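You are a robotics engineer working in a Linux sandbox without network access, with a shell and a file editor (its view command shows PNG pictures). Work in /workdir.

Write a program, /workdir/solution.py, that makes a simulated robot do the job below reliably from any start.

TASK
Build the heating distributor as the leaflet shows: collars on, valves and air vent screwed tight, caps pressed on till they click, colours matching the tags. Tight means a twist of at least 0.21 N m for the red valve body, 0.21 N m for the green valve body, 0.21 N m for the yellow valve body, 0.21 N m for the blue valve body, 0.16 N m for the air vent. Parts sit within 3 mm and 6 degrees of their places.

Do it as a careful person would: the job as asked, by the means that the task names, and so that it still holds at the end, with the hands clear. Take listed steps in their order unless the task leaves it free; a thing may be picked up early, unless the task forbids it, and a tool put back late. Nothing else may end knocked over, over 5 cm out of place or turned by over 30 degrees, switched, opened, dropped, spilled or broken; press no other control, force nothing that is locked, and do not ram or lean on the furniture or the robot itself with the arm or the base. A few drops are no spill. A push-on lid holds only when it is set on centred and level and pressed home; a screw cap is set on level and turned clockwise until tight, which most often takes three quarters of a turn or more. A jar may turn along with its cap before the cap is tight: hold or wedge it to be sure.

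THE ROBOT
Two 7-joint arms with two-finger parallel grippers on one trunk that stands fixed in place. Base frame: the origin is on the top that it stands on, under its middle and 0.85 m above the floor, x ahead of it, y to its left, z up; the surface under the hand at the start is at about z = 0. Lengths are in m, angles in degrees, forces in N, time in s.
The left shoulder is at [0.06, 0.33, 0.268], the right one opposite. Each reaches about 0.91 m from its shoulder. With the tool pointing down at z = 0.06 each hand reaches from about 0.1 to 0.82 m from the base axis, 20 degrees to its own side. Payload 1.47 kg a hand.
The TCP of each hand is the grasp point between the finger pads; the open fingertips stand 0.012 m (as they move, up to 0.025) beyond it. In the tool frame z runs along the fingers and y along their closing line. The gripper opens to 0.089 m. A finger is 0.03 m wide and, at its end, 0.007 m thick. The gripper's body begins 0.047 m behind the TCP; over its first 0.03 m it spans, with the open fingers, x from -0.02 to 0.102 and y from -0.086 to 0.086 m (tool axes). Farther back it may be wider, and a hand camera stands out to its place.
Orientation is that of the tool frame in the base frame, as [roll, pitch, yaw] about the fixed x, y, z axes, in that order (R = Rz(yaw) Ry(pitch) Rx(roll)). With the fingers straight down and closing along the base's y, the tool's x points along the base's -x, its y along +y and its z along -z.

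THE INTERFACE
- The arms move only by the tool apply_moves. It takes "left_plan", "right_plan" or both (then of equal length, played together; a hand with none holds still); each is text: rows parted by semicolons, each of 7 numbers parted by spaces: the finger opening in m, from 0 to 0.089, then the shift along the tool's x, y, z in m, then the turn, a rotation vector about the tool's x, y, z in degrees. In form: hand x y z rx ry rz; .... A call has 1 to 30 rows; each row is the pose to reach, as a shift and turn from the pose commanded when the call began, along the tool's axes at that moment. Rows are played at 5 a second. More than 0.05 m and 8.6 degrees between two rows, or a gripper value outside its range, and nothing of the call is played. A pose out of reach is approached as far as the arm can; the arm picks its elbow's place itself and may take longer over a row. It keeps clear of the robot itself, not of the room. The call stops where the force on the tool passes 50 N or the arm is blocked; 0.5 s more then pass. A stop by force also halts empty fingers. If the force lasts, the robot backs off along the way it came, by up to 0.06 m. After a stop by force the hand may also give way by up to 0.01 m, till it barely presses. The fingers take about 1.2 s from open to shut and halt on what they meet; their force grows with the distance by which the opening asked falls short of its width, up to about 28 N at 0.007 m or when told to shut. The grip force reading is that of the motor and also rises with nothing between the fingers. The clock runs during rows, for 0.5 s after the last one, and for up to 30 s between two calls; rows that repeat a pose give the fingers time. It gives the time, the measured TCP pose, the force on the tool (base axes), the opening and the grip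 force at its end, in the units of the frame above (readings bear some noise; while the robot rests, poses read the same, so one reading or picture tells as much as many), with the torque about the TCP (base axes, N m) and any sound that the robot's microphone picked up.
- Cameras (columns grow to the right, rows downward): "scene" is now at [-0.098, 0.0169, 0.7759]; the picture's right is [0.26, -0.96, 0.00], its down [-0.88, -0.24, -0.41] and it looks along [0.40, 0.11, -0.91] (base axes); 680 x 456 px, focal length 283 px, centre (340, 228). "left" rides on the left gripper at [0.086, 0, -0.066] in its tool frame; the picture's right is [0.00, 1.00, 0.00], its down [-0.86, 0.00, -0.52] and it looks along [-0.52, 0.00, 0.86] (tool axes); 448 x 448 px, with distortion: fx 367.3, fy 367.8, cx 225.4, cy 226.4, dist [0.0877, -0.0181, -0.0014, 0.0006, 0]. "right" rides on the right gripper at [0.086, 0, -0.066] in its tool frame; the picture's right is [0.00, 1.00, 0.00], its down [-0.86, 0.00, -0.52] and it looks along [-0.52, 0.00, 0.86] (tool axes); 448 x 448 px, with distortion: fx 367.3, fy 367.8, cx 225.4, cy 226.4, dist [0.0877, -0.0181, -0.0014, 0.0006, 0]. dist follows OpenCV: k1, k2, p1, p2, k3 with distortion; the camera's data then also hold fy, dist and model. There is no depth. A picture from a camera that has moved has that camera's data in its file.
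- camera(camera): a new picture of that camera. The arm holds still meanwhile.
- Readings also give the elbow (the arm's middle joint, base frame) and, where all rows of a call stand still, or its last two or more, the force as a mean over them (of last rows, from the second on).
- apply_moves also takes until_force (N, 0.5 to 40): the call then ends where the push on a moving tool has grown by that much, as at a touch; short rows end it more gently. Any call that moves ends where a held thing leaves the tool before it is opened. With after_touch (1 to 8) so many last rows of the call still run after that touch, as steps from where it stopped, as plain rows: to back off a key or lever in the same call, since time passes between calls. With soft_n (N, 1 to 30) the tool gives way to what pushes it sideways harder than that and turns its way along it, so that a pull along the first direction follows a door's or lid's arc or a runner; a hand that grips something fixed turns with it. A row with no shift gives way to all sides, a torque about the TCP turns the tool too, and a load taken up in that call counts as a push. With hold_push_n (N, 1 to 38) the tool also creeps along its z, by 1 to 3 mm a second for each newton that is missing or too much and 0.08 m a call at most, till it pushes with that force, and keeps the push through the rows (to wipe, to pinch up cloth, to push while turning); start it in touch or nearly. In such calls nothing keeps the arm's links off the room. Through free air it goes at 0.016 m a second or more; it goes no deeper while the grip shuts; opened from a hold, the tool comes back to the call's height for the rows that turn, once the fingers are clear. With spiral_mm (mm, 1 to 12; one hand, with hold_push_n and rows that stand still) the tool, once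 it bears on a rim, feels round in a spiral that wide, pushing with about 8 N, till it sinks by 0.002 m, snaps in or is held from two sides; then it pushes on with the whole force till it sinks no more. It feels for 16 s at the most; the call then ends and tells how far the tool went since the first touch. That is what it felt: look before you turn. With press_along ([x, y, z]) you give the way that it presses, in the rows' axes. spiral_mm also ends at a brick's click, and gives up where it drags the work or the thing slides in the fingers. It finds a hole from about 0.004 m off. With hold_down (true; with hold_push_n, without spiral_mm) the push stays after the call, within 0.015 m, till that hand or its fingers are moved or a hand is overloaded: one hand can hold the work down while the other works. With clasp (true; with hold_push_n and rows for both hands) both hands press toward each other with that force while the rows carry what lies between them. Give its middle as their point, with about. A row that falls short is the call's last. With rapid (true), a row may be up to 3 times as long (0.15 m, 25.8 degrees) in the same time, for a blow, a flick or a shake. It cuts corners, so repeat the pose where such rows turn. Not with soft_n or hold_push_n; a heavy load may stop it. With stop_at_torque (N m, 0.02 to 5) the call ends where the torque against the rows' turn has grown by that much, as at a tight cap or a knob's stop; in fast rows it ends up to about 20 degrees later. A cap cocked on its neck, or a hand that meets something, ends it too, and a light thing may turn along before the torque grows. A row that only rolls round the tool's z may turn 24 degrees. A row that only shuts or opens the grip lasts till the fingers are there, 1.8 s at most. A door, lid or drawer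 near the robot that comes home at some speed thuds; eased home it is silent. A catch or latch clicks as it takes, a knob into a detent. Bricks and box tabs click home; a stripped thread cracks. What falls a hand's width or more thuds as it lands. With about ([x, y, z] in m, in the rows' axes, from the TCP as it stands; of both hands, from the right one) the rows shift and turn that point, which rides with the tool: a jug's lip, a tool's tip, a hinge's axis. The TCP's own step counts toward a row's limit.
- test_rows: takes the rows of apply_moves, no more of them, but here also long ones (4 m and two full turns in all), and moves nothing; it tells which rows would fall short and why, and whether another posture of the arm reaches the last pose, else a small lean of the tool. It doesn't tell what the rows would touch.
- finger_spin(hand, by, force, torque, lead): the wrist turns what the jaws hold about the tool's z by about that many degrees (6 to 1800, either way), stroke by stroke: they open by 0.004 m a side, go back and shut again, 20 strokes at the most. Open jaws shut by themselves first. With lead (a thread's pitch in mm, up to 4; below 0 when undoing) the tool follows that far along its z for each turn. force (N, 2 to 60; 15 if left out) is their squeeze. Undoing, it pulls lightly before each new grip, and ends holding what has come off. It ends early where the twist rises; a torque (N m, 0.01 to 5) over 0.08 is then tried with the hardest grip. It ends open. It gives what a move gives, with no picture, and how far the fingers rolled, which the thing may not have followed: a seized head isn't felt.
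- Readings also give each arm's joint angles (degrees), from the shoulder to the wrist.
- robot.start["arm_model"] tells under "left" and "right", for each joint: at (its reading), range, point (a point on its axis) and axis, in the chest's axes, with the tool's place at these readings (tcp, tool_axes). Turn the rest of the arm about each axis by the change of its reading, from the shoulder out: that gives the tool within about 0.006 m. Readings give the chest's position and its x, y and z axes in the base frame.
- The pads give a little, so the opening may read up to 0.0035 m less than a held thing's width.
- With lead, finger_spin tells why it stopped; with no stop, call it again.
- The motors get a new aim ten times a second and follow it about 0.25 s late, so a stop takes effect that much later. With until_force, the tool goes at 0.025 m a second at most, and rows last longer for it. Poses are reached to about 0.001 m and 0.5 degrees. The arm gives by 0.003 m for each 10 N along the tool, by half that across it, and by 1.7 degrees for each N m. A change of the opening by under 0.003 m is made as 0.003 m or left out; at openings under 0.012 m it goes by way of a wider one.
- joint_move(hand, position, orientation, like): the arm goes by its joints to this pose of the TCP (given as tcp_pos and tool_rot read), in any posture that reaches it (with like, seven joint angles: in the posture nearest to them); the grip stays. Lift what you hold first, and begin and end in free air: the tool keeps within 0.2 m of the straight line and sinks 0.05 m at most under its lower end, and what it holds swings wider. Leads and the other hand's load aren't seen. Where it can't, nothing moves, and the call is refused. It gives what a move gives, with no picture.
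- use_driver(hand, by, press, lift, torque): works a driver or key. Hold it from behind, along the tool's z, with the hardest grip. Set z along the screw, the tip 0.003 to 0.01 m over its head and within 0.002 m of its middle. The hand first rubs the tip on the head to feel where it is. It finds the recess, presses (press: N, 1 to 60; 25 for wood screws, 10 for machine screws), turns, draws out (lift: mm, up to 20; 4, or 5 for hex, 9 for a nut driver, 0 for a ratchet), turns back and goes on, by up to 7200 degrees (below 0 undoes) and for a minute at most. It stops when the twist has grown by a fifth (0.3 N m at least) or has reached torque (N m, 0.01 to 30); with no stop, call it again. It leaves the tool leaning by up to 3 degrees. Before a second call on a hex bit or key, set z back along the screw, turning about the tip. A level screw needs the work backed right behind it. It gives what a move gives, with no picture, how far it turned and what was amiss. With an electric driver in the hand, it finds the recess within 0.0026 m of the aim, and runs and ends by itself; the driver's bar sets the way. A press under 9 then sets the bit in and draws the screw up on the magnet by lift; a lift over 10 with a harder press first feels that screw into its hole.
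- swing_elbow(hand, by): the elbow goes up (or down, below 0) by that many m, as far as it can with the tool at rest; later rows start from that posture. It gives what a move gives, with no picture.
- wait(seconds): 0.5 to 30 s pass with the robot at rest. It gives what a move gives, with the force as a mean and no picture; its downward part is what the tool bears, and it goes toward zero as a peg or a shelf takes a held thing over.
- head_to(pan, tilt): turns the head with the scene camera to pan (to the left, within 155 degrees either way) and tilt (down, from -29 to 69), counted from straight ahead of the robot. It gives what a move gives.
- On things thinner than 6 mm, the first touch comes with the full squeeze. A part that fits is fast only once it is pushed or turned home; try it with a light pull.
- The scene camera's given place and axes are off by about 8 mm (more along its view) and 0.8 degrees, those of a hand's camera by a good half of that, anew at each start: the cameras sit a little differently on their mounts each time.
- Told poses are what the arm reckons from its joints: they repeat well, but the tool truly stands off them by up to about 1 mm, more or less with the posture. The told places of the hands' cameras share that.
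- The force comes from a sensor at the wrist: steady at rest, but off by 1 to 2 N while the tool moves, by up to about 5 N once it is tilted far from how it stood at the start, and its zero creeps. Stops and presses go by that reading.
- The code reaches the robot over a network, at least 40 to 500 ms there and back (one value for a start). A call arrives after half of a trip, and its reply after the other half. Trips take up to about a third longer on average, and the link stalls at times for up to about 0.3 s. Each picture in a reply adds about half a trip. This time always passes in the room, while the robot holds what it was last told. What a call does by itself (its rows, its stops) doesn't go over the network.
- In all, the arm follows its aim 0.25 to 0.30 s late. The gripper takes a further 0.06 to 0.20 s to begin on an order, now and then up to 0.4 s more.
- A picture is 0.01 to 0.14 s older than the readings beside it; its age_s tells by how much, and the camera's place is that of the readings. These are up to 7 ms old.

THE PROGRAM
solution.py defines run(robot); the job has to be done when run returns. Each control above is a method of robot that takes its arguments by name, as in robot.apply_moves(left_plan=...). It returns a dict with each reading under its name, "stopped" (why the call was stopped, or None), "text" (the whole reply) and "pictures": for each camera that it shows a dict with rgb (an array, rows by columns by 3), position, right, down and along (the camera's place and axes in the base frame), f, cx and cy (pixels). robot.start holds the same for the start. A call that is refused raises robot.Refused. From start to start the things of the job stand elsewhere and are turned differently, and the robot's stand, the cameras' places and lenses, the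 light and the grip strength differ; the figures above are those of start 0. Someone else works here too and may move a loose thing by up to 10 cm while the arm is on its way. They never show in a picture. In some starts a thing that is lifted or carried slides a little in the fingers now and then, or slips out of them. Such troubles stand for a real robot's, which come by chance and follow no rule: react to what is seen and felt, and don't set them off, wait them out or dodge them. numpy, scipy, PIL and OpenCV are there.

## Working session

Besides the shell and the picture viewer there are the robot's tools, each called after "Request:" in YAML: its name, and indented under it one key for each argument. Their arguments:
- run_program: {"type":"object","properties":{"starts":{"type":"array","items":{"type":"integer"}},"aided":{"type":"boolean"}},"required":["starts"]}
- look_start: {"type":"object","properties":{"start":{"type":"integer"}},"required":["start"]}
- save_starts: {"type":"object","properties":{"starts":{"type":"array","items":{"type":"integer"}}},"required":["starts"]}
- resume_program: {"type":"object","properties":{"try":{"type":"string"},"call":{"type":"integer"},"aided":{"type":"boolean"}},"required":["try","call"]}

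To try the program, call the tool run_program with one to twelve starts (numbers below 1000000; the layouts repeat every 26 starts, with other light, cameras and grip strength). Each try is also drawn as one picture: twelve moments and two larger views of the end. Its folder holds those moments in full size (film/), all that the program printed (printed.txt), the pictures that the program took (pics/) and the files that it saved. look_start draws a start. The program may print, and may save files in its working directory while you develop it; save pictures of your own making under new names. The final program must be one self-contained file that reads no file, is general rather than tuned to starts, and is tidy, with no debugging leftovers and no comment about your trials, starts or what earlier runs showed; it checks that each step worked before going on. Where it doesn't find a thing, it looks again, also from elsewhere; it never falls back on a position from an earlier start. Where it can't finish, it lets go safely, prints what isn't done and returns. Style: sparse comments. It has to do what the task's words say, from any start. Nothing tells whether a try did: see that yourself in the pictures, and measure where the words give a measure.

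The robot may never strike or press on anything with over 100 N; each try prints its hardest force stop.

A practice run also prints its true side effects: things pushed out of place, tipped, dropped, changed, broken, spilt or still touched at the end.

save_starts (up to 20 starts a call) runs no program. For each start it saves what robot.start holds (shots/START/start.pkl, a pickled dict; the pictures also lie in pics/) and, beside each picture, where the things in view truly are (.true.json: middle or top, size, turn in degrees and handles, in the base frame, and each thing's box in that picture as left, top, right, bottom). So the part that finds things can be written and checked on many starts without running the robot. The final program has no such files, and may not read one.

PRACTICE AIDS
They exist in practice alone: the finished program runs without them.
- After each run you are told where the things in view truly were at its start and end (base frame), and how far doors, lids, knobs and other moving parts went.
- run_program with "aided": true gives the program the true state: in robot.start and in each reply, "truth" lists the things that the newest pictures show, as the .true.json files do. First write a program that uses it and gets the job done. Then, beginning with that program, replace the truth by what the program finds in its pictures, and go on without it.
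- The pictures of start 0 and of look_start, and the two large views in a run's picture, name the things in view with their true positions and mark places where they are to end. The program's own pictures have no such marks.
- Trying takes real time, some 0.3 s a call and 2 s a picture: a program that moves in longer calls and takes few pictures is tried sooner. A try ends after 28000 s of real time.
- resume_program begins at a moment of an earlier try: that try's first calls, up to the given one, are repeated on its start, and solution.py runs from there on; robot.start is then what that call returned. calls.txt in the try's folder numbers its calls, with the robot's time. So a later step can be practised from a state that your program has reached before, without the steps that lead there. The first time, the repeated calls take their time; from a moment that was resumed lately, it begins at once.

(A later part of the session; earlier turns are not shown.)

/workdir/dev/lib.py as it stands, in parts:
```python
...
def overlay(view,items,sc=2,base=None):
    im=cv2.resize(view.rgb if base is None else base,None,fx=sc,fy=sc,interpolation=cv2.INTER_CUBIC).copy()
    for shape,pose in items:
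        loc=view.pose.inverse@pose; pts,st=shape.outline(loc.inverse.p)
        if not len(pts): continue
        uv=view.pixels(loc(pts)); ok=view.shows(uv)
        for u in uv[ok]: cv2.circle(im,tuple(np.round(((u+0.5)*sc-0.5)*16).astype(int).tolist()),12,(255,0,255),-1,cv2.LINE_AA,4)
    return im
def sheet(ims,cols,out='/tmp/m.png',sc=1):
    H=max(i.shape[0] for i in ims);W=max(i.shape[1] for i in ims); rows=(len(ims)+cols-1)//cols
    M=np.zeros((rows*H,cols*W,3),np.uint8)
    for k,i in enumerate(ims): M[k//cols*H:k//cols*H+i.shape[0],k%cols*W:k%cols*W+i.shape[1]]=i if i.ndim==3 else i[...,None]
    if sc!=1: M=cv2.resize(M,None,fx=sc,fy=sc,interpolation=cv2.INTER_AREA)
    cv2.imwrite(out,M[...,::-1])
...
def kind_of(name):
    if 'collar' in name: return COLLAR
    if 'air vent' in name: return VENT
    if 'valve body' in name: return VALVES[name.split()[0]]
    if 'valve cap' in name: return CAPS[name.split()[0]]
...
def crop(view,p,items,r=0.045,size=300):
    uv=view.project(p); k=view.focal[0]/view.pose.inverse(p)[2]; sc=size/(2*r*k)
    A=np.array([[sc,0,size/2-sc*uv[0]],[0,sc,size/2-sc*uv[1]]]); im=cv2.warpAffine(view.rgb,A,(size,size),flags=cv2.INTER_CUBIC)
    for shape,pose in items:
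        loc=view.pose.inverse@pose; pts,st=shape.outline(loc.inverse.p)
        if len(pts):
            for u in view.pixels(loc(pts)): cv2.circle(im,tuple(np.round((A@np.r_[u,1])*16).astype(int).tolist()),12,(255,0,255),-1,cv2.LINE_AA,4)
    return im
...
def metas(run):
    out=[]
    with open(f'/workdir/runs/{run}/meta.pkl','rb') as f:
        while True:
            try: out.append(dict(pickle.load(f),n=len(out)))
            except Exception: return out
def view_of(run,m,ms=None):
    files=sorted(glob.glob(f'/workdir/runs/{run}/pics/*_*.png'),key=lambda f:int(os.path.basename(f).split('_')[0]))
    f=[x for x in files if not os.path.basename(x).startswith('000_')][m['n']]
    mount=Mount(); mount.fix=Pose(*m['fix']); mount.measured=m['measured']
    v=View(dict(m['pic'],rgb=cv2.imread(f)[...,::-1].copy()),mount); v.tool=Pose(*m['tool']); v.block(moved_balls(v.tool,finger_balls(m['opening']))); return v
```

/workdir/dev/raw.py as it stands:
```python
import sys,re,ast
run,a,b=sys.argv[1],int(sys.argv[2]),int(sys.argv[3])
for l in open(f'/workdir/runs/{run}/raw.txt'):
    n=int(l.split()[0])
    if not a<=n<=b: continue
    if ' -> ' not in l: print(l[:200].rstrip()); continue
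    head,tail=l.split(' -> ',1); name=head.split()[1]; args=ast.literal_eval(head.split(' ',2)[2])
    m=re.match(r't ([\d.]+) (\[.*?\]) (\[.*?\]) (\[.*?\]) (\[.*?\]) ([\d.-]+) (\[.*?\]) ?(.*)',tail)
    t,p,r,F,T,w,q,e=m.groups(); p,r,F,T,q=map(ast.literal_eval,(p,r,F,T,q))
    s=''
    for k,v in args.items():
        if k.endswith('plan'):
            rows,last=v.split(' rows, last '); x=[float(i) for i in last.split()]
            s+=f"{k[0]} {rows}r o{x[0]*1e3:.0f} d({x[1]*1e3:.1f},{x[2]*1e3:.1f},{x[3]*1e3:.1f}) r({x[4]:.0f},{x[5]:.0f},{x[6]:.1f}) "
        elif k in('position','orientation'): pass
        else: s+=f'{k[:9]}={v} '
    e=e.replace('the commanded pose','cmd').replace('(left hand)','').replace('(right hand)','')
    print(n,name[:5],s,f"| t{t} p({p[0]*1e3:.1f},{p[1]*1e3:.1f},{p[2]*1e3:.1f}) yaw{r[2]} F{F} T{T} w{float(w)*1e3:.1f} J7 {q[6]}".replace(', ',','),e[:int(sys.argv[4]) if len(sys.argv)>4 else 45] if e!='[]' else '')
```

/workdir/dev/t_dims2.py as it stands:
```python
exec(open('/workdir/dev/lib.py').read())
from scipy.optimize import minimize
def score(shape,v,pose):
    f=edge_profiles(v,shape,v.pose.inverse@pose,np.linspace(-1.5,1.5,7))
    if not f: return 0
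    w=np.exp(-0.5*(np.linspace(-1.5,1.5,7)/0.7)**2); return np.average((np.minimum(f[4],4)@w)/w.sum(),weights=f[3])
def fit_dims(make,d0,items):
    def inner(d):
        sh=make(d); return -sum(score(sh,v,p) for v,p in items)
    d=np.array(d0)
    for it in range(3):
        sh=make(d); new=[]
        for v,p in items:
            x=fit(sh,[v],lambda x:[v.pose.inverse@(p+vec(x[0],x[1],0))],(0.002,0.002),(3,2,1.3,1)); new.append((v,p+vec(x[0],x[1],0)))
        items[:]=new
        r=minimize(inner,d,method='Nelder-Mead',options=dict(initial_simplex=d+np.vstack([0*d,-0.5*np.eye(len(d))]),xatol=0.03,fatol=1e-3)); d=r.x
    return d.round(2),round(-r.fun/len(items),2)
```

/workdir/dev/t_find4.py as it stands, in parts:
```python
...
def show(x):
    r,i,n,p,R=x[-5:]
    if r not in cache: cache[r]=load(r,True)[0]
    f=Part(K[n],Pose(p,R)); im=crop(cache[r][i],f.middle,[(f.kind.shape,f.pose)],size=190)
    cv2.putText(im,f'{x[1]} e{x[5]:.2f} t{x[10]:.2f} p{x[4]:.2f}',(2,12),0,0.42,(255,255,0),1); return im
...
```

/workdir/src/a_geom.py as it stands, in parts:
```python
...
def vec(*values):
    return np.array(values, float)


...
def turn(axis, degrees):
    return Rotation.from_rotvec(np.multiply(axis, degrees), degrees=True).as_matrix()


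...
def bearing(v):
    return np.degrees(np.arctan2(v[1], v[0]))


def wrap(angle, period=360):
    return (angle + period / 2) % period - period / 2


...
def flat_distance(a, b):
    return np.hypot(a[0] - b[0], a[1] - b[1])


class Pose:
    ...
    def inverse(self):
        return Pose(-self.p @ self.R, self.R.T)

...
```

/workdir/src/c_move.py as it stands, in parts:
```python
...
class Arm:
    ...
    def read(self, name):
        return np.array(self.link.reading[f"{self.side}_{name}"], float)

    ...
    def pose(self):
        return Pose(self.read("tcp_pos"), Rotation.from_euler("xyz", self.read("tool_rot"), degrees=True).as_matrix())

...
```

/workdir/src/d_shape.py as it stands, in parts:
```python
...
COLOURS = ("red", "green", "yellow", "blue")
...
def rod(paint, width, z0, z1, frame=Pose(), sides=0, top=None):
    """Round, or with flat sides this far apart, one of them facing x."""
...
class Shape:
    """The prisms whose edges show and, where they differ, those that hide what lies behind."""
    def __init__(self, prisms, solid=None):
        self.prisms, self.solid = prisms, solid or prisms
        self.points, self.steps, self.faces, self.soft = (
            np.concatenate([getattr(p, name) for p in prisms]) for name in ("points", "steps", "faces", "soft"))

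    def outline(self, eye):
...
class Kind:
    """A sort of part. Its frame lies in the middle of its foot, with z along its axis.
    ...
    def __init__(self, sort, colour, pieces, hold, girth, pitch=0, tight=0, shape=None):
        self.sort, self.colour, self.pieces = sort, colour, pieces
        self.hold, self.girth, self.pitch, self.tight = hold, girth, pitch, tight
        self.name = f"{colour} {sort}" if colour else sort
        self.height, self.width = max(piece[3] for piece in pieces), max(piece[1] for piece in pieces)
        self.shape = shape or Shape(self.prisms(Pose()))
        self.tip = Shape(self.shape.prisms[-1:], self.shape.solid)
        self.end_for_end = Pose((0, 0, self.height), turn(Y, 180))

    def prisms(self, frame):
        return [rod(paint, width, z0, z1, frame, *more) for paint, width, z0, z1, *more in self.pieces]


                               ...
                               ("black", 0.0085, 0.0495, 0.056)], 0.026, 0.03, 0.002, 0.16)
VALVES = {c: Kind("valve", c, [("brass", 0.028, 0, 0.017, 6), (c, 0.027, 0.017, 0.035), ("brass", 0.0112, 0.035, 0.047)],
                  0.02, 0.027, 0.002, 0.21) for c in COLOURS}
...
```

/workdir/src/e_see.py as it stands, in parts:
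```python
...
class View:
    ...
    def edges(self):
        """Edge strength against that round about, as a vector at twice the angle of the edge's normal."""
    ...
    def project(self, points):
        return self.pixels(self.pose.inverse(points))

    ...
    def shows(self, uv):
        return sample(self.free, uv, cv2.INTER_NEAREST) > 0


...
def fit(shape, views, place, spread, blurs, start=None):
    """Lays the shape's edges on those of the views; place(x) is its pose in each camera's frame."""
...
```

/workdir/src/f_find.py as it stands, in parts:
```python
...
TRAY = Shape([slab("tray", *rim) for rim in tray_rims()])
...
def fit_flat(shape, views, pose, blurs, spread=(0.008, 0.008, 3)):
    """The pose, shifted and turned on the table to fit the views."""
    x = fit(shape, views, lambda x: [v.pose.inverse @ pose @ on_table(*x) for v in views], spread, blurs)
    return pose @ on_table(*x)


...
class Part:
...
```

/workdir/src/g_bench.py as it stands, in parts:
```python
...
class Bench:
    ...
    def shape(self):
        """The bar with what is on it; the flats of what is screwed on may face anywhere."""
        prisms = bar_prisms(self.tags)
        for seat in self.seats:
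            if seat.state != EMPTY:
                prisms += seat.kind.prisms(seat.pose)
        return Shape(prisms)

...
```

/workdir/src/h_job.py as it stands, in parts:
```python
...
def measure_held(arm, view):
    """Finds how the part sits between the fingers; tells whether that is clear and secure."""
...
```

```bash
cd /workdir; cat > /tmp/a.py <<'EOF'
exec(open('/workdir/dev/t_dims2.py').read())
items=[]
for run in ('018_start1','018_start16','018_start7'):
  for m in metas(run):
    if m['who']=='mount' and 'valve' in m['held'][0]:
        v=view_of(run,m); k=K[m['held'][0]]; t=[t for t in m['truth'] if kind_of(t['name']) is k]
        if not t: continue
        c=vec(*t[0]['centre']); loc=v.tool.inverse(c)
        if abs(loc[2]-0.0215)>0.003: continue
        # axis along the tool
        items.append([v,Pose(c+v.tool.axis*0.0235,v.tool.R@turn(X,180)),k])
print(len(items))
def make(d):
    d=np.array(d)*1e-3
    return Shape([rod('brass',d[0],0,d[2],Pose(),6,top=d[1]),rod('red',d[3],d[2],d[4]),rod('red',d[3],d[4],d[5],top=d[6]),rod('brass',d[7],d[5],0.047-d[9]),rod('brass',d[7],0.047-d[9],0.047,top=d[8])])
d=vec(28,28,17,26.8,34,35,25,11,9.2,1)
def refit(sh):
    for it in items:
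        v,p,k=it; best=[]
        for roll in (0,20,40):
            def place(x): return p@Pose((0,0,0.0235))@Pose((x[0],x[1],x[2]),turn(v.tool.R[:,1]@p.R,x[3])@turn(Z,roll+x[4]))@Pose((0,0,-0.0235))
            x=fit(sh,[v],lambda x:[v.pose.inverse@place(x)],(0.001,0.001,0.0002,0.5,12),(5,3,2,1.3,1)); best.append((score(sh,v,place(x)),place(x)))
        it[1]=max(best,key=lambda b:b[0])[1]
for it in range(2):
    refit(make(d))
    r=minimize(lambda d:-sum(score(sh,v,p) for sh in [make(d)] for v,p,k in items),d,method='Nelder-Mead',options=dict(initial_simplex=d+np.vstack([0*d,-0.4*np.eye(len(d))]),xatol=0.04,fatol=1e-2,maxfev=350)); d=r.x
    print(d.round(2),-r.fun/len(items), np.mean([score(k.shape,v,p) for v,p,k in items]))
sheet([crop(v,p((0,0,0.0235)),[(make(d),p)],0.034,450) for v,p,k in items[:8]],4)
EOF
time python3 /tmp/a.py
```

```text
14
[27.17 28.2  16.97 26.94 33.42 34.5  24.54 11.78  9.32  0.96] 1.1753276932732757 0.9823958981095161
[27.18 27.73 16.63 26.97 33.31 34.45 24.47 11.77  9.02  0.94] 1.2517925665524594 0.9533432736979153
real	0m7.454s
user	0m7.553s
sys	0m0.068s
```

View /tmp/m.png

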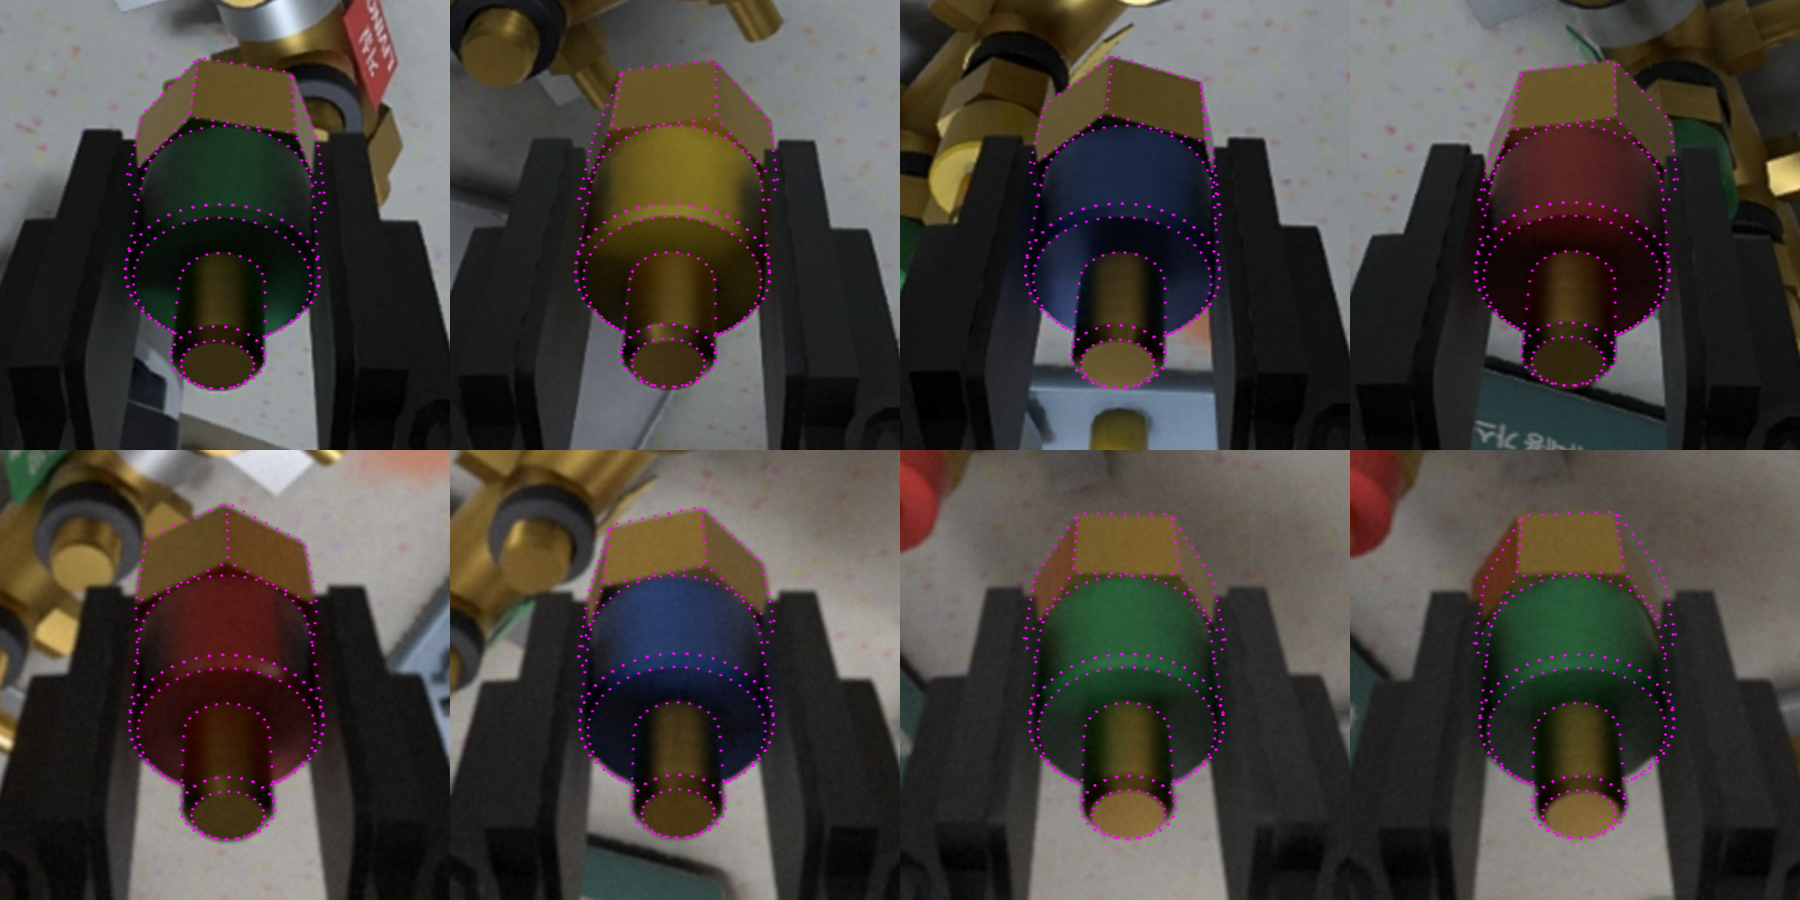

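```bash
cd /workdir; cat > dev/sub.py <<'EOF'
def sub(f,a,b,n=1):
    f='/workdir/src/'+f if not f.startswith('/') else f
    s=open(f).read(); assert s.count(a)>=1,(f,a); assert n==0 or s.count(a)==1,(f,'many',a); open(f,'w').write(s.replace(a,b))
def between(f,a,b,new):
    f='/workdir/src/'+f; s=open(f).read(); i=s.index(a); j=s.index(b,i+1) if b else len(s); open(f,'w').write(s[:i]+new+s[j:])
EOF
python3 - <<'EOF'
exec(open('/workdir/dev/sub.py').read())
sub('d_shape.py','''        self.points, self.steps, self.faces, self.soft = (
            np.concatenate([getattr(p, name) for p in prisms]) for name in ("points", "steps", "faces", "soft"))
''','''        edges = [np.concatenate([getattr(p, name) for p in prisms]) for name in ("points", "steps", "faces", "soft")]
        # A seam where two pieces run into each other doesn't show.
        _, which, counts = np.unique(edges[0].round(6), axis=0, return_inverse=True, return_counts=True)
        self.points, self.steps, self.faces, self.soft = (values[counts[which.ravel()] == 1] for values in edges)
''')
between('d_shape.py','VALVES = ','CAPS = ','''VALVES = {c: Kind("valve", c, [("brass", 0.0277, 0, 0.0167, 6), (c, 0.027, 0.0167, 0.0333), (c, 0.027, 0.0333, 0.0346, 0, 0.0245),
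                               ("brass", 0.0118, 0.0346, 0.046), ("brass", 0.0118, 0.046, 0.047, 0, 0.0091)],
                  0.02, 0.027, 0.002, 0.21) for c in COLOURS}
''')
sub('d_shape.py','self.tip = Shape(self.shape.prisms[-1:], self.shape.solid)','self.tip = Shape(self.shape.prisms[-2 if sort == "valve" else -1:], self.shape.solid)')
EOF
cat > /tmp/a.py <<'EOF'
exec(open('/workdir/dev/fake.py').read())
np.set_printoptions(legacy='1.25',suppress=True)
class A: pass
for run in ('018_start1','018_start16','018_start7'):
  for m in metas(run):
    if m['who']=='mount' and 'valve' in m['held'][0]:
        v=view_of(run,m); k=K[m['held'][0]]; t=[t for t in m['truth'] if kind_of(t['name']) is k]
        a=A(); a.pose=v.tool; a.held=Part(k,Pose(*m['held'][1])); print('true',(1e3*(v.tool.inverse(vec(*t[0]['centre']))-a.held.middle)).round(1),end='')
        measure_held(a,v)
EOF
python3 /tmp/a.py; (python3 dev/t_find5.py 0 > /tmp/f0.txt 2>&1 & python3 dev/t_find5.py 1 > /tmp/f1.txt 2>&1; wait); tail -n 12 /tmp/f0.txt /tmp/f1.txt | cut -c1-250
```

```text
true [-1.4  0.4 -0.3]   held green valve [(0.8, [0.2, -0.6, -0.2, 0.1, -0.5]), (0.8, [0.6, -0.6, -0.6, -0.1, -0.5])] 
true [-0.1  0.  -0.1]   held yellow valve [(0.77, [-0.6, -0.4, -0.2, -0.1, 55.4]), (0.77, [-0.4, -0.4, -0.5, -0.5, -3.7])] 
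true [-1.1  1.  -0.3]   held blue valve [(0.87, [0.7, 0.7, 0.0, -0.1, 5.8]), (0.86, [0.4, 0.6, 0.3, 0.0, 5.7])] 
true [-0.4  0.3  1.6]   held red valve [(0.8, [0.3, 1.0, 0.2, -0.4, -0.9]), (0.8, [0.2, 1.0, 0.4, -0.7, -1.0])] 
true [ 1.3  0.7 -0.7]   held red valve [(0.72, [0.9, 1.4, -0.1, -0.1, -5.1]), (0.73, [1.3, 1.3, -0.6, -0.6, 53.6])] 
true [-0.5 -0.5 -0.3]   held blue valve [(0.75, [0.5, -0.8, 0.2, -0.4, 53.6]), (0.75, [0.3, -0.8, 0.4, -0.6, 53.6])] 
true [-1.6 -1.2 -0.8]   held green valve [(0.89, [0.3, -0.4, 0.1, -0.2, 3.0]), (0.89, [0.2, -0.4, 0.2, -0.4, 3.0])] 
true [ 0.7  0.  -3. ]   held green valve [(0.77, [1.3, 0.3, -0.3, 0.1, 2.8]), (0.81, [2.5, 0.4, -1.7, -0.4, 3.2])] 
true [-1.1 -0.3 -0.5]   held yellow valve [(0.71, [1.0, -1.1, 0.4, -0.5, 1.2]), (0.71, [0.6, -1.0, 0.8, -0.7, 1.2])] 
true [-0.   0.9 -2.7]   held yellow valve [(0.67, [0.7, 0.3, -0.4, 1.0, -0.7]), (0.71, [1.8, 0.1, -1.6, 1.6, -1.2])] 
true [-0.8 -0.2 -0.4]   held yellow valve [(0.83, [-0.7, -0.3, -0.4, 0.1, 0.4]), (0.84, [-0.2, -0.3, -1.1, -0.3, 0.4])] 
true [-0.1 -0.2 -0.6]   held blue valve [(0.8, [0.4, -0.5, -0.1, -0.0, -5.1]), (0.8, [0.7, -0.5, -0.5, -0.3, -5.2])] 
true [1.4 0.5 0.1]   held green valve [(0.77, [1.5, 1.3, -0.0, -0.0, 6.9]), (0.78, [2.0, 1.3, -0.6, -0.5, 7.0])] 
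true [ 0.   0.5 -0.2]   held red valve [(0.87, [-0.4, -0.1, -0.4, 0.1, 1.4]), (0.87, [0.2, -0.1, -1.1, -0.4, 1.5])] 
true [0.7 0.3 9.6]   held red valve [(0.15, [0.9, -0.2, 0.2, -0.1, -14.2]), (0.81, [1.9, -0.2, 8.3, 0.1, 0.2])] SLIP
==> /tmp/f0.txt <==
Traceback (most recent call last):
  File "/workdir/dev/t_find5.py", line 11, in <module>
    F=find_parts(v,KINDS,floor,[b(p.corners) for p in S.solid]); F=[f for f in F if f.middle[1]>ymin]
TypeError: find_parts() missing 1 required positional argument: 'known'

==> /tmp/f1.txt <==
Traceback (most recent call last):
  File "/workdir/dev/t_find5.py", line 11, in <module>
    F=find_parts(v,KINDS,floor,[b(p.corners) for p in S.solid]); F=[f for f in F if f.middle[1]>ymin]
TypeError: find_parts() missing 1 required positional argument: 'known'
```

```bash
cd /workdir; sed -i 's/for p in S.solid\]); F=/for p in S.solid],[]); F=/' dev/t_find5.py; cat dev/t_find5.py; (python3 dev/t_find5.py 0 > /tmp/f0.txt 2>&1 & python3 dev/t_find5.py 1 > /tmp/f1.txt 2>&1; wait); tail -n 12 /tmp/f0.txt /tmp/f1.txt | cut -c1-250
```

```text
exec(open('/workdir/dev/lib.py').read())
GT=pickle.load(open('/workdir/dev/gt.pkl','rb')); S=Shape(bar_prisms(COLOURS)); KINDS=[COLLAR,VENT,*VALVES.values(),*CAPS.values()]; K={k.name:k for k in KINDS}
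rows=[]; ims=[]
for r in RUNS[int(sys.argv[1])::2]:
    V,M=load(r,True); sw=[v for v in V if v.tag=='sweep']; b=true_bar(V); trays=[p for q,p in find_trays(sw)[:2]]
    floor=lambda p: TRAY_FLOOR if any((np.abs(t.inverse(p)[:2])<TRAY_HALF).all() for t in trays) else 0
    G=[Part(K[n],Pose(p,R)) for n,p,R,s in GT[r]['parts']]; t0=time.time()
    ymin=min(t.p[1] for t in trays)-0.155
    for v in V:
        if v.cam=='scene' or not v.mount.measured: continue
        F=find_parts(v,KINDS,floor,[b(p.corners) for p in S.solid],[]); F=[f for f in F if f.middle[1]>ymin]
        same=lambda f,g:g.kind is f.kind and np.linalg.norm(g.middle-f.middle)<0.006 and angle_between(g.pose.axis,f.pose.axis)<15
        for f in F:
            if r=='011_start11' and f.kind.name=='yellow valve': continue
            ok=any(same(f,g) for g in G); rows.append((f.kind.sort,ok,f.merit))
            if not ok: print('FALSE',r,V.index(v),f.kind.name,f.middle.round(3),round(f.merit,2)); ims.append(crop(v,f.middle,[(f.kind.shape,f.pose)],size=200))
        for g in G:
            c,m=stencil(g.kind.shape.solid,g.pose,v.project) if np.abs(v.project(g.middle)-224).max()<230 else (None,None)
            if m is None or v.pose.inverse(g.middle)[2]>0.52 or (r=='011_start11' and g.kind.name=='yellow valve'): continue
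            if share(np.float32(v.free),c,sum(m.values()))>0.97 and not any(same(f,g) for f in F):
                print('MISS',r,V.index(v),g.kind.name); ims.append(crop(v,g.middle,[],size=200))
for s in ('collar','valve','cap','air vent'):
    m=np.array([x[2] for x in rows if x[0]==s and x[1]]); print(s,len(m),np.percentile(m,(0,10,50,100)).round(2))
if ims: sheet(ims,6,f'/tmp/m{sys.argv[1]}.png')
==> /tmp/f0.txt <==
MISS 011_start2 5 red cap
FALSE 011_start2 11 yellow valve [0.264 0.075 0.018] 0.11
MISS 011_start2 11 blue valve
FALSE 011_start5 13 air vent [0.245 0.274 0.019] 0.04
FALSE 011_start16 4 air vent [ 0.252 -0.126  0.019] 0.06
collar 37 [0.12 0.23 0.45 0.66]
valve 23 [0.24 0.39 0.54 0.74]
cap 25 [0.09 0.33 0.47 0.58]
air vent 6 [0.22 0.29 0.43 0.57]

==> /tmp/f1.txt <==
FALSE 011_start3 2 air vent [0.281 0.542 0.019] -0.03
FALSE 011_start3 9 air vent [0.417 0.019 0.015] -0.07
FALSE 011_start3 15 air vent [0.417 0.016 0.015] -0.01
collar 35 [-0.01  0.29  0.42  0.64]
valve 22 [0.13 0.35 0.45 0.61]
cap 26 [0.3  0.39 0.54 0.61]
air vent 7 [0.2  0.21 0.46 0.67]
```

```bash
cd /workdir; grep -v "^t \|   bar\|inspect\|held\|set_on" runs/018_start3/log.txt | cut -c1-600 | sed -n 5,50p; cat > /tmp/a.py <<'EOF'
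exec(open('/workdir/dev/lib.py').read())
run='018_start3'; ms=[m for m in metas(run) if m['who']=='take']; print([m['call'] for m in ms])
sheet([overlay(view_of(run,m),[(K[n].shape,Pose(*p)) for n,p,_ in m['parts']],1) for m in ms[2:10]],4)
EOF
python3 /tmp/a.py
```

```text
parts [('air vent', [0.294, -0.372, 0.019], 0.61), ('yellow valve', [0.335, 0.3, 0.028], 0.49), ('green cap', [0.243, -0.298, 0.017], 0.48), ('collar', [0.236, 0.353, 0.009], 0.45), ('yellow cap', [0.235, -0.242, 0.017], 0.44), ('blue valve', [0.273, 0.509, 0.018], 0.43), ('green valve', [0.348, 0.464, 0.018], 0.43), ('collar', [0.277, 0.293, 0.009], 0.4), ('blue cap', [0.296, -0.192, 0.017], 0.4), ('red valve', [0.301, 0.344, 0.018], 0.35), ('collar', [0.257, 0.449, 0.009], 0.34), ('collar', [0.21, 0.513, 0.009], 0.33), ('red cap', [0.352, -0.203, 0.017], 0.28)]
   hover collar [(0.69, [-1.6, 0.7, 0.0])]
   grasp [0.2339 0.3542 0.009 ] [0. 0. 1.] toll 2 room 6.6 open 0.045 tilt 0 False
   hover collar [(0.67, [-0.6, -0.4, 0.0])]
   grasp [0.2773 0.2916 0.009 ] [0. 0. 1.] toll 2 room 6.5 open 0.045 tilt 0 False
   hover collar [(0.7, [-0.0, 0.2, 0.0])]
   grasp [0.255 0.449 0.009] [0. 0. 1.] toll 0 room 7.0 open 0.045 tilt 0 False
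   hover blue valve [(0.69, [0.3, -0.6, 0.0])]
   grasp [0.2718 0.5101 0.018 ] [ 0.99 -0.14  0.  ] toll 133 room 3.5 open 0.0393 tilt 0 False
TROUBLE the fingers met something at the blue valve call 101
   hover blue valve [(0.69, [0.1, 0.4, 0.0])]
   grasp [0.2719 0.5105 0.018 ] [ 0.99 -0.13  0.  ] toll 133 room 3.5 open 0.0393 tilt 0 False
   put 0 at [0.295 0.175 0.014] tool z [-0.01 -0.   -1.  ] cost 25
TROUBLE the fingers can't get at the collar call 117
TROUBLE the fingers can't get at the collar call 119
TROUBLE the fingers can't get at the collar call 123
   hover collar [(0.44, [0.4, 0.6, 0.0])]
   grasp [0.2087 0.5134 0.009 ] [0. 0. 1.] toll 126 room -0.8 open 0.035 tilt 0 False
TROUBLE the fingers met something at the collar call 131
   hover collar [(0.44, [0.4, 1.0, 0.0])]
   grasp [0.2091 0.5143 0.009 ] [0. 0. 1.] toll 147 room -1.6 open 0.035 tilt 0 False
TROUBLE the fingers met something at the collar call 138
TROUBLE the fingers can't get at the collar call 140
TROUBLE the fingers can't get at the collar call 142
[41, 61, 78, 99, 105, 129, 135]
```

View /tmp/m.png

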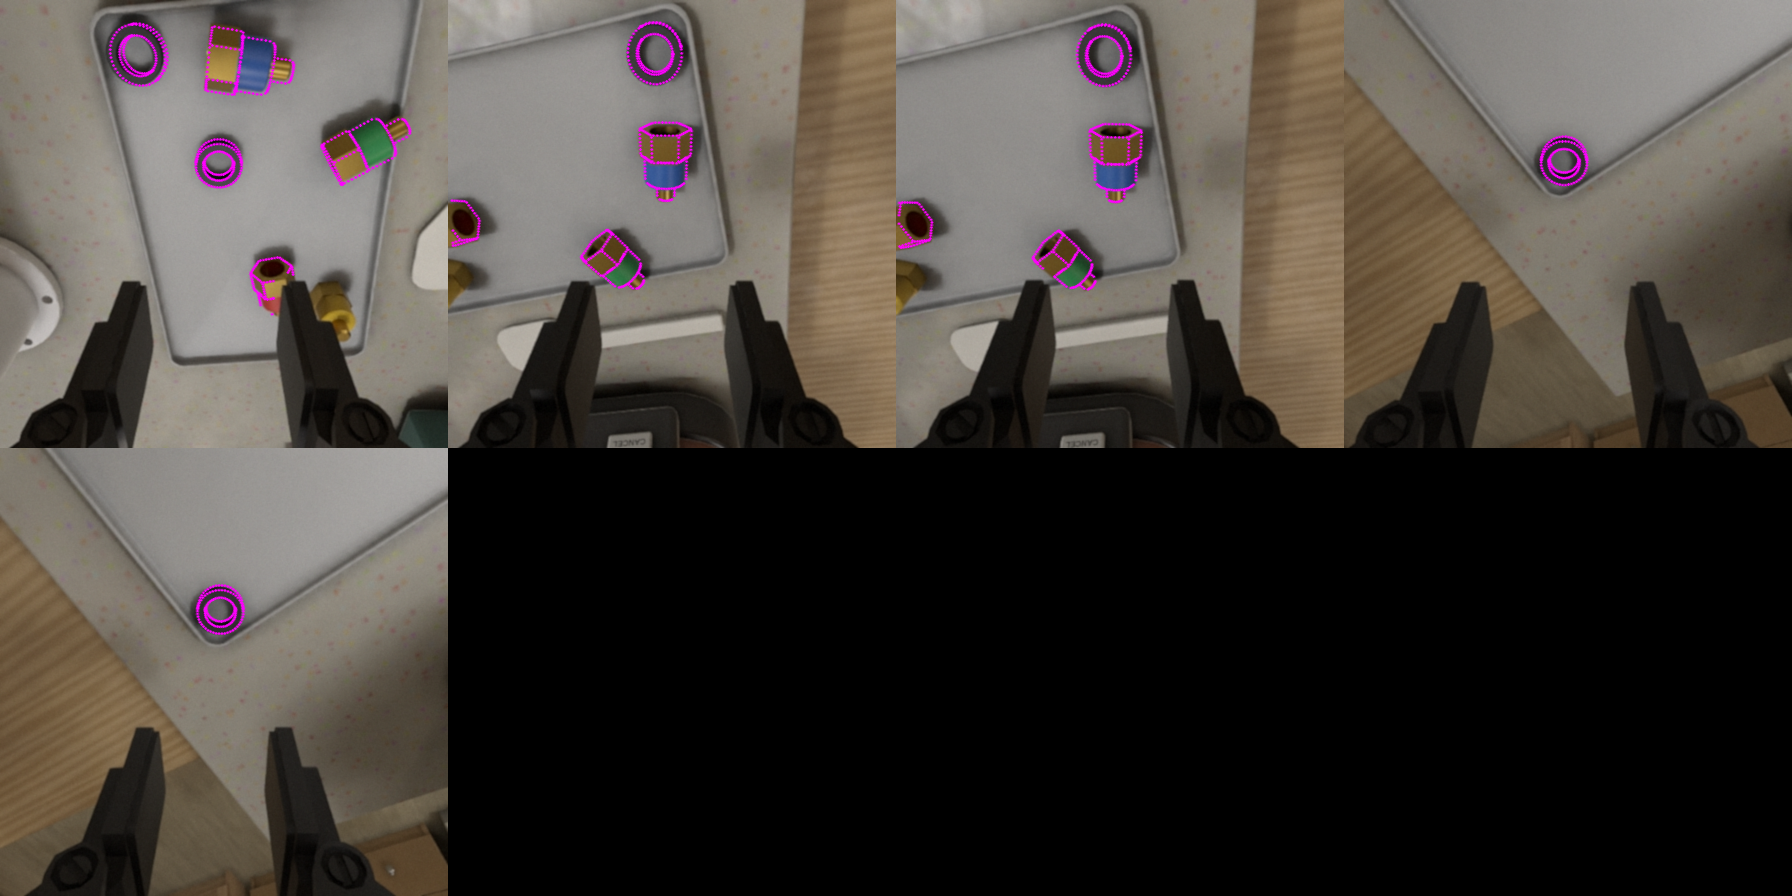

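```bash
cd /workdir; python3 dev/raw.py 018_start3 99 109 40; grep -c leant runs/018_start*/raw.txt; grep leant runs/018_start*/raw.txt | grep -v joint_move | cut -c1-100; python3 dev/raw.py 018_start7 578 584 200 | cut -c1-260;  grep REFUSED runs/018_start7/raw.txt | cut -c1-300
```

```text
99 camer camera=left  | t222.1 p(272.3,510.5,175.1) yaw172.6 F[0.1,0.2,0.2] T[-0.03,0.01,0.0] w42.8 J7 145.3 
100 apply l 1r o39 d(-4.1,-0.5,10.1) r(0,0,0.6)  | t226.3 p(275.9,509.2,165.4) yaw172.2 F[-0.1,0.2,0.1] T[-0.03,-0.02,0.0] w38.8 J7 144.9 
101 apply l 16r o39 d(-0.9,1.5,134.6) r(0,0,0.0) until_for=5  | t234.0 p(277.0,510.3,34.8) yaw172.2 F[-0.2,-0.2,1.4] T[0.0,0.0,0.0] w38.8 J7 140.8 ["stopped in row 16 : the force on the t
102 apply l 3r o39 d(0.0,0.0,-55.2) r(0,0,0.0)  | t235.4 p(276.3,510.4,89.9) yaw172.2 F[0.0,0.1,0.1] T[-0.02,-0.01,0.0] w38.8 J7 143.2 
103 apply l 4r o39 d(0.1,-0.6,-85.1) r(0,0,0.0)  | t237.9 p(276.8,511.0,175.0) yaw172.1 F[0.0,0.1,0.1] T[-0.02,-0.01,0.0] w38.8 J7 144.1 
104 joint hand=left  | t239.4 p(271.9,509.7,174.9) yaw172.1 F[0.1,0.2,0.1] T[-0.03,0.0,0.0] w38.8 J7 143.9 
105 camer camera=left  | t239.4 p(271.9,509.7,174.9) yaw172.1 F[0.1,0.2,0.1] T[-0.03,0.0,0.0] w38.8 J7 143.9 
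106 apply l 1r o39 d(-4.5,0.8,9.9) r(-0,-0,-0.3)  | t243.4 p(276.4,510.3,164.4) yaw172.1 F[-0.1,0.3,0.3] T[-0.05,-0.02,0.0] w38.8 J7 144.5 
107 apply l 1r o39 d(-0.1,-0.3,-0.4) r(0,-0,-0.3)  | t244.4 p(276.2,510.4,165.3) yaw172.6 F[-0.1,0.2,0.2] T[-0.03,-0.02,0.01] w38.8 J7 144.5 
108 apply l 16r o39 d(-0.3,-0.0,134.5) r(0,0,0.0) until_for=5  | t252.2 p(277.3,509.8,30.7) yaw172.6 F[0.1,-0.4,0.5] T[-0.06,0.01,0.01] w38.8 J7 140.3 
109 apply l 1r o0 d(0.0,0.0,0.0) r(0,0,0.0)  | t253.7 p(277.2,509.8,30.8) yaw172.6 F[-0.1,0.3,0.2] T[0.0,0.0,0.01] w32.0 J7 140.1 
runs/018_start1/raw.txt:9
runs/018_start16/raw.txt:6
runs/018_start3/raw.txt:0
runs/018_start7/raw.txt:8
578 apply l 1r o46 d(-0.0,0.0,0.9) r(0,-0,0.1)  | t1078.2 p(257.4,424.7,164.9) yaw134.4 F[0.3,-0.7,0.0] T[0.07,0.03,0.04] w46.0 J7 68.7 
579 apply l 17r o46 d(-0.5,-0.1,158.4) r(0,0,0.0) until_for=5  | t1087.4 p(320.4,359.8,35.5) yaw134.0 F[0.1,-0.7,-0.3] T[0.05,0.01,0.03] w46.0 J7 37.0 
580 apply l 1r o0 d(0.0,0.0,0.0) r(0,0,0.0)  | t1089.2 p(320.6,360.7,37.7) yaw134.0 F[-2.0,0.1,6.5] T[-0.02,-0.04,0.02] w27.3 J7 37.4 
581 apply l 4r o0 d(0.0,0.0,-63.9) r(0,0,0.0)  | t1091.1 p(294.7,385.7,87.6) yaw134.1 F[0.1,-0.7,-1.1] T[0.06,0.01,0.04] w27.3 J7 51.9 
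582 apply l 5r o0 d(-61.3,-0.3,-88.2) r(0,0,0.0)  | t1093.0 p(294.4,385.8,195.7) yaw134.1 F[0.0,-0.3,-0.8] T[0.04,0.02,0.02] w27.3 J7 68.8 
583 joint_move {'hand': 'left', 'position': [0.319, 0.341, 0.205], 'orientation': [180.0, -55.0, -86.014]} REFUSED joint_move was refused: it found no way there; nothing moved
584 joint hand=left  | t1095.7 p(290.8,431.5,205.5) yaw114.1 F[0.4,-0.8,-1.2] T[0.08,0.05,0.0] w27.3 J7 49.6 
583 joint_move {'hand': 'left', 'position': [0.319, 0.341, 0.205], 'orientation': [180.0, -55.0, -86.014]} REFUSED joint_move was refused: it found no way there; nothing moved
```

```bash
cd /workdir; cat > /tmp/a.py <<'EOF'
exec(open('/workdir/dev/lib.py').read())
run='018_start3'; ims=[]
for m in metas(run):
    if m['call'] in (99,105,129):
        v=view_of(run,m); T=[Pose(*t) for t in m['trays']]; t=max(T,key=lambda t:t.p[1]); print(t.p.round(4),round(bearing(t.R[:,0]),1),[(x['centre'],x['yaw'],x.get('size')) for x in m['truth'] if 'grey tray' in x['name']])
        p=vec(0.277,0.535,0.01) if m['call']<120 else vec(0.209,0.515,0.01)
        ims+= [crop(v,p,[(TRAY,t)],0.04,500)]
sheet(ims,3)
EOF
python3 /tmp/a.py
```

```text
[0.2864 0.3992 0.    ] 95.4 [([0.286, 0.397, 0.006], -85.0, [0.29, 0.18, 0.012])]
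[0.2859 0.402  0.    ] 95.3 [([0.286, 0.397, 0.006], -85.0, [0.29, 0.18, 0.012])]
[0.285 0.402 0.   ] 95.1 [([0.286, 0.397, 0.006], -85.0, [0.29, 0.18, 0.012])]
```

View /tmp/m.png

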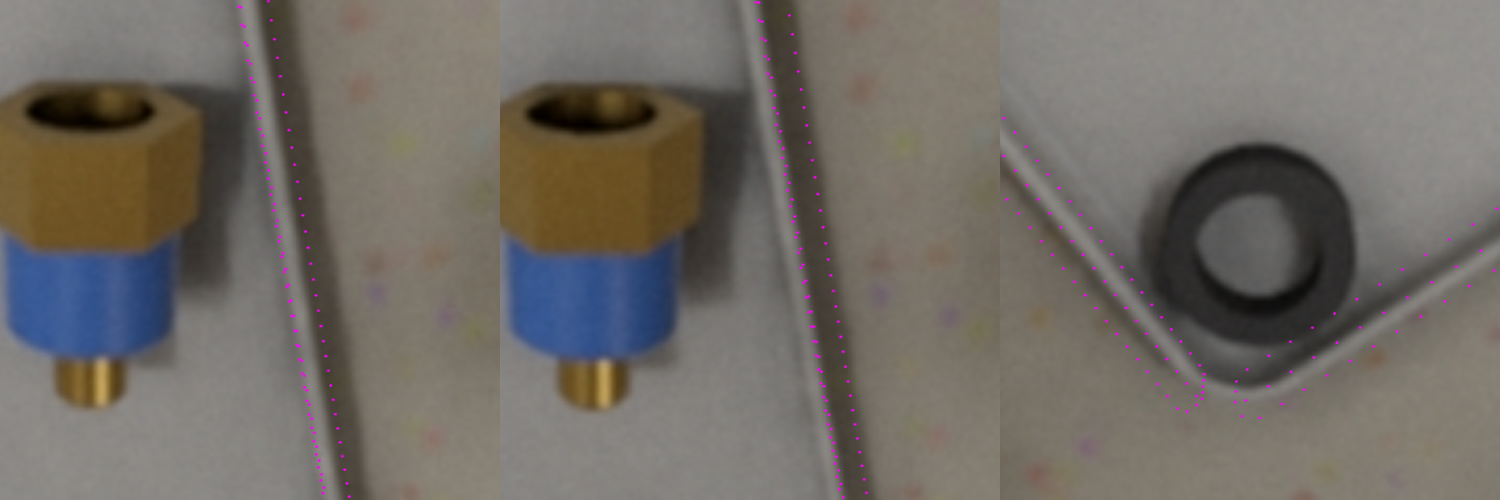

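```bash
cd /workdir; cat > /tmp/a.py <<'EOF'
exec(open('/workdir/dev/lib.py').read())
np.set_printoptions(legacy='1.25',suppress=True)
for run in ('018_start1','018_start3','018_start7','018_start16','014_start13'):
    try: ms=metas(run)
    except Exception: continue
    if not ms: continue
    fix={m['cam']:m['fix'] for m in ms if m['measured']}; TT={}
    for m in ms[:30]:
        for t in m['truth'] or []:
            if t['name'].startswith('small') and 'tray' in t['name']: TT[t['name']]=Pose(vec(*t['centre'])*vec(1,1,0),turn(Z,t['yaw']))
    vs=[view_of(run,dict(m,fix=fix[m['cam']])) for m in ms[:24] if m['cam'] in fix]
    start=[Pose(*t) for t in [m for m in ms if m['trays']][0]['trays']]
    for n,T in TT.items():
        s=min(start,key=lambda s:flat_distance(s.p,T.p)); err=lambda p:(1e3*T.inverse(p.p)[:2]).round(1).tolist()+[round(wrap(bearing(p.R[:,0])-bearing(T.R[:,0]),180),1)]
        cov=[v.shows(v.project(s(TRAY.points))).mean() for v in vs]
        single=[(round(c,1),err(fit_flat(TRAY,[v],s,(4,2.5,1.5,1),(0.004,0.004,1)))) for v,c in zip(vs,cov) if c>0.7]
        print(run,n[6:10],'joint',err(fit_flat(TRAY,[v for v,c in zip(vs,cov) if c>0.3][:4],s,(4,2.5,1.5,1),(0.004,0.004,1))),single[:4])
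EOF
python3 /tmp/a.py
```

```text
018_start1 blue joint [-2.1, -0.6, 0.6] [(1.0, [-1.4, -1.1, 0.7])]
018_start1 grey joint [-1.6, -0.4, 0.3] [(1.0, [-1.8, -0.1, 0.3])]
018_start3 blue joint [-2.8, 1.0, -0.2] []
018_start3 grey joint [-0.3, -0.7, 0.4] [(1.0, [-0.9, -0.1, 0.6])]
018_start7 blue joint [0.5, 0.4, -0.3] [(1.0, [0.7, 0.0, -0.3])]
018_start7 grey joint [0.8, 0.9, 0.3] [(1.0, [0.3, 1.1, 0.3])]
018_start16 blue joint [-0.5, -1.6, 0.3] [(1.0, [0.5, -1.5, 0.4])]
018_start16 grey joint [-2.2, 0.6, 0.2] [(0.9, [-0.8, 0.2, 0.3])]
```

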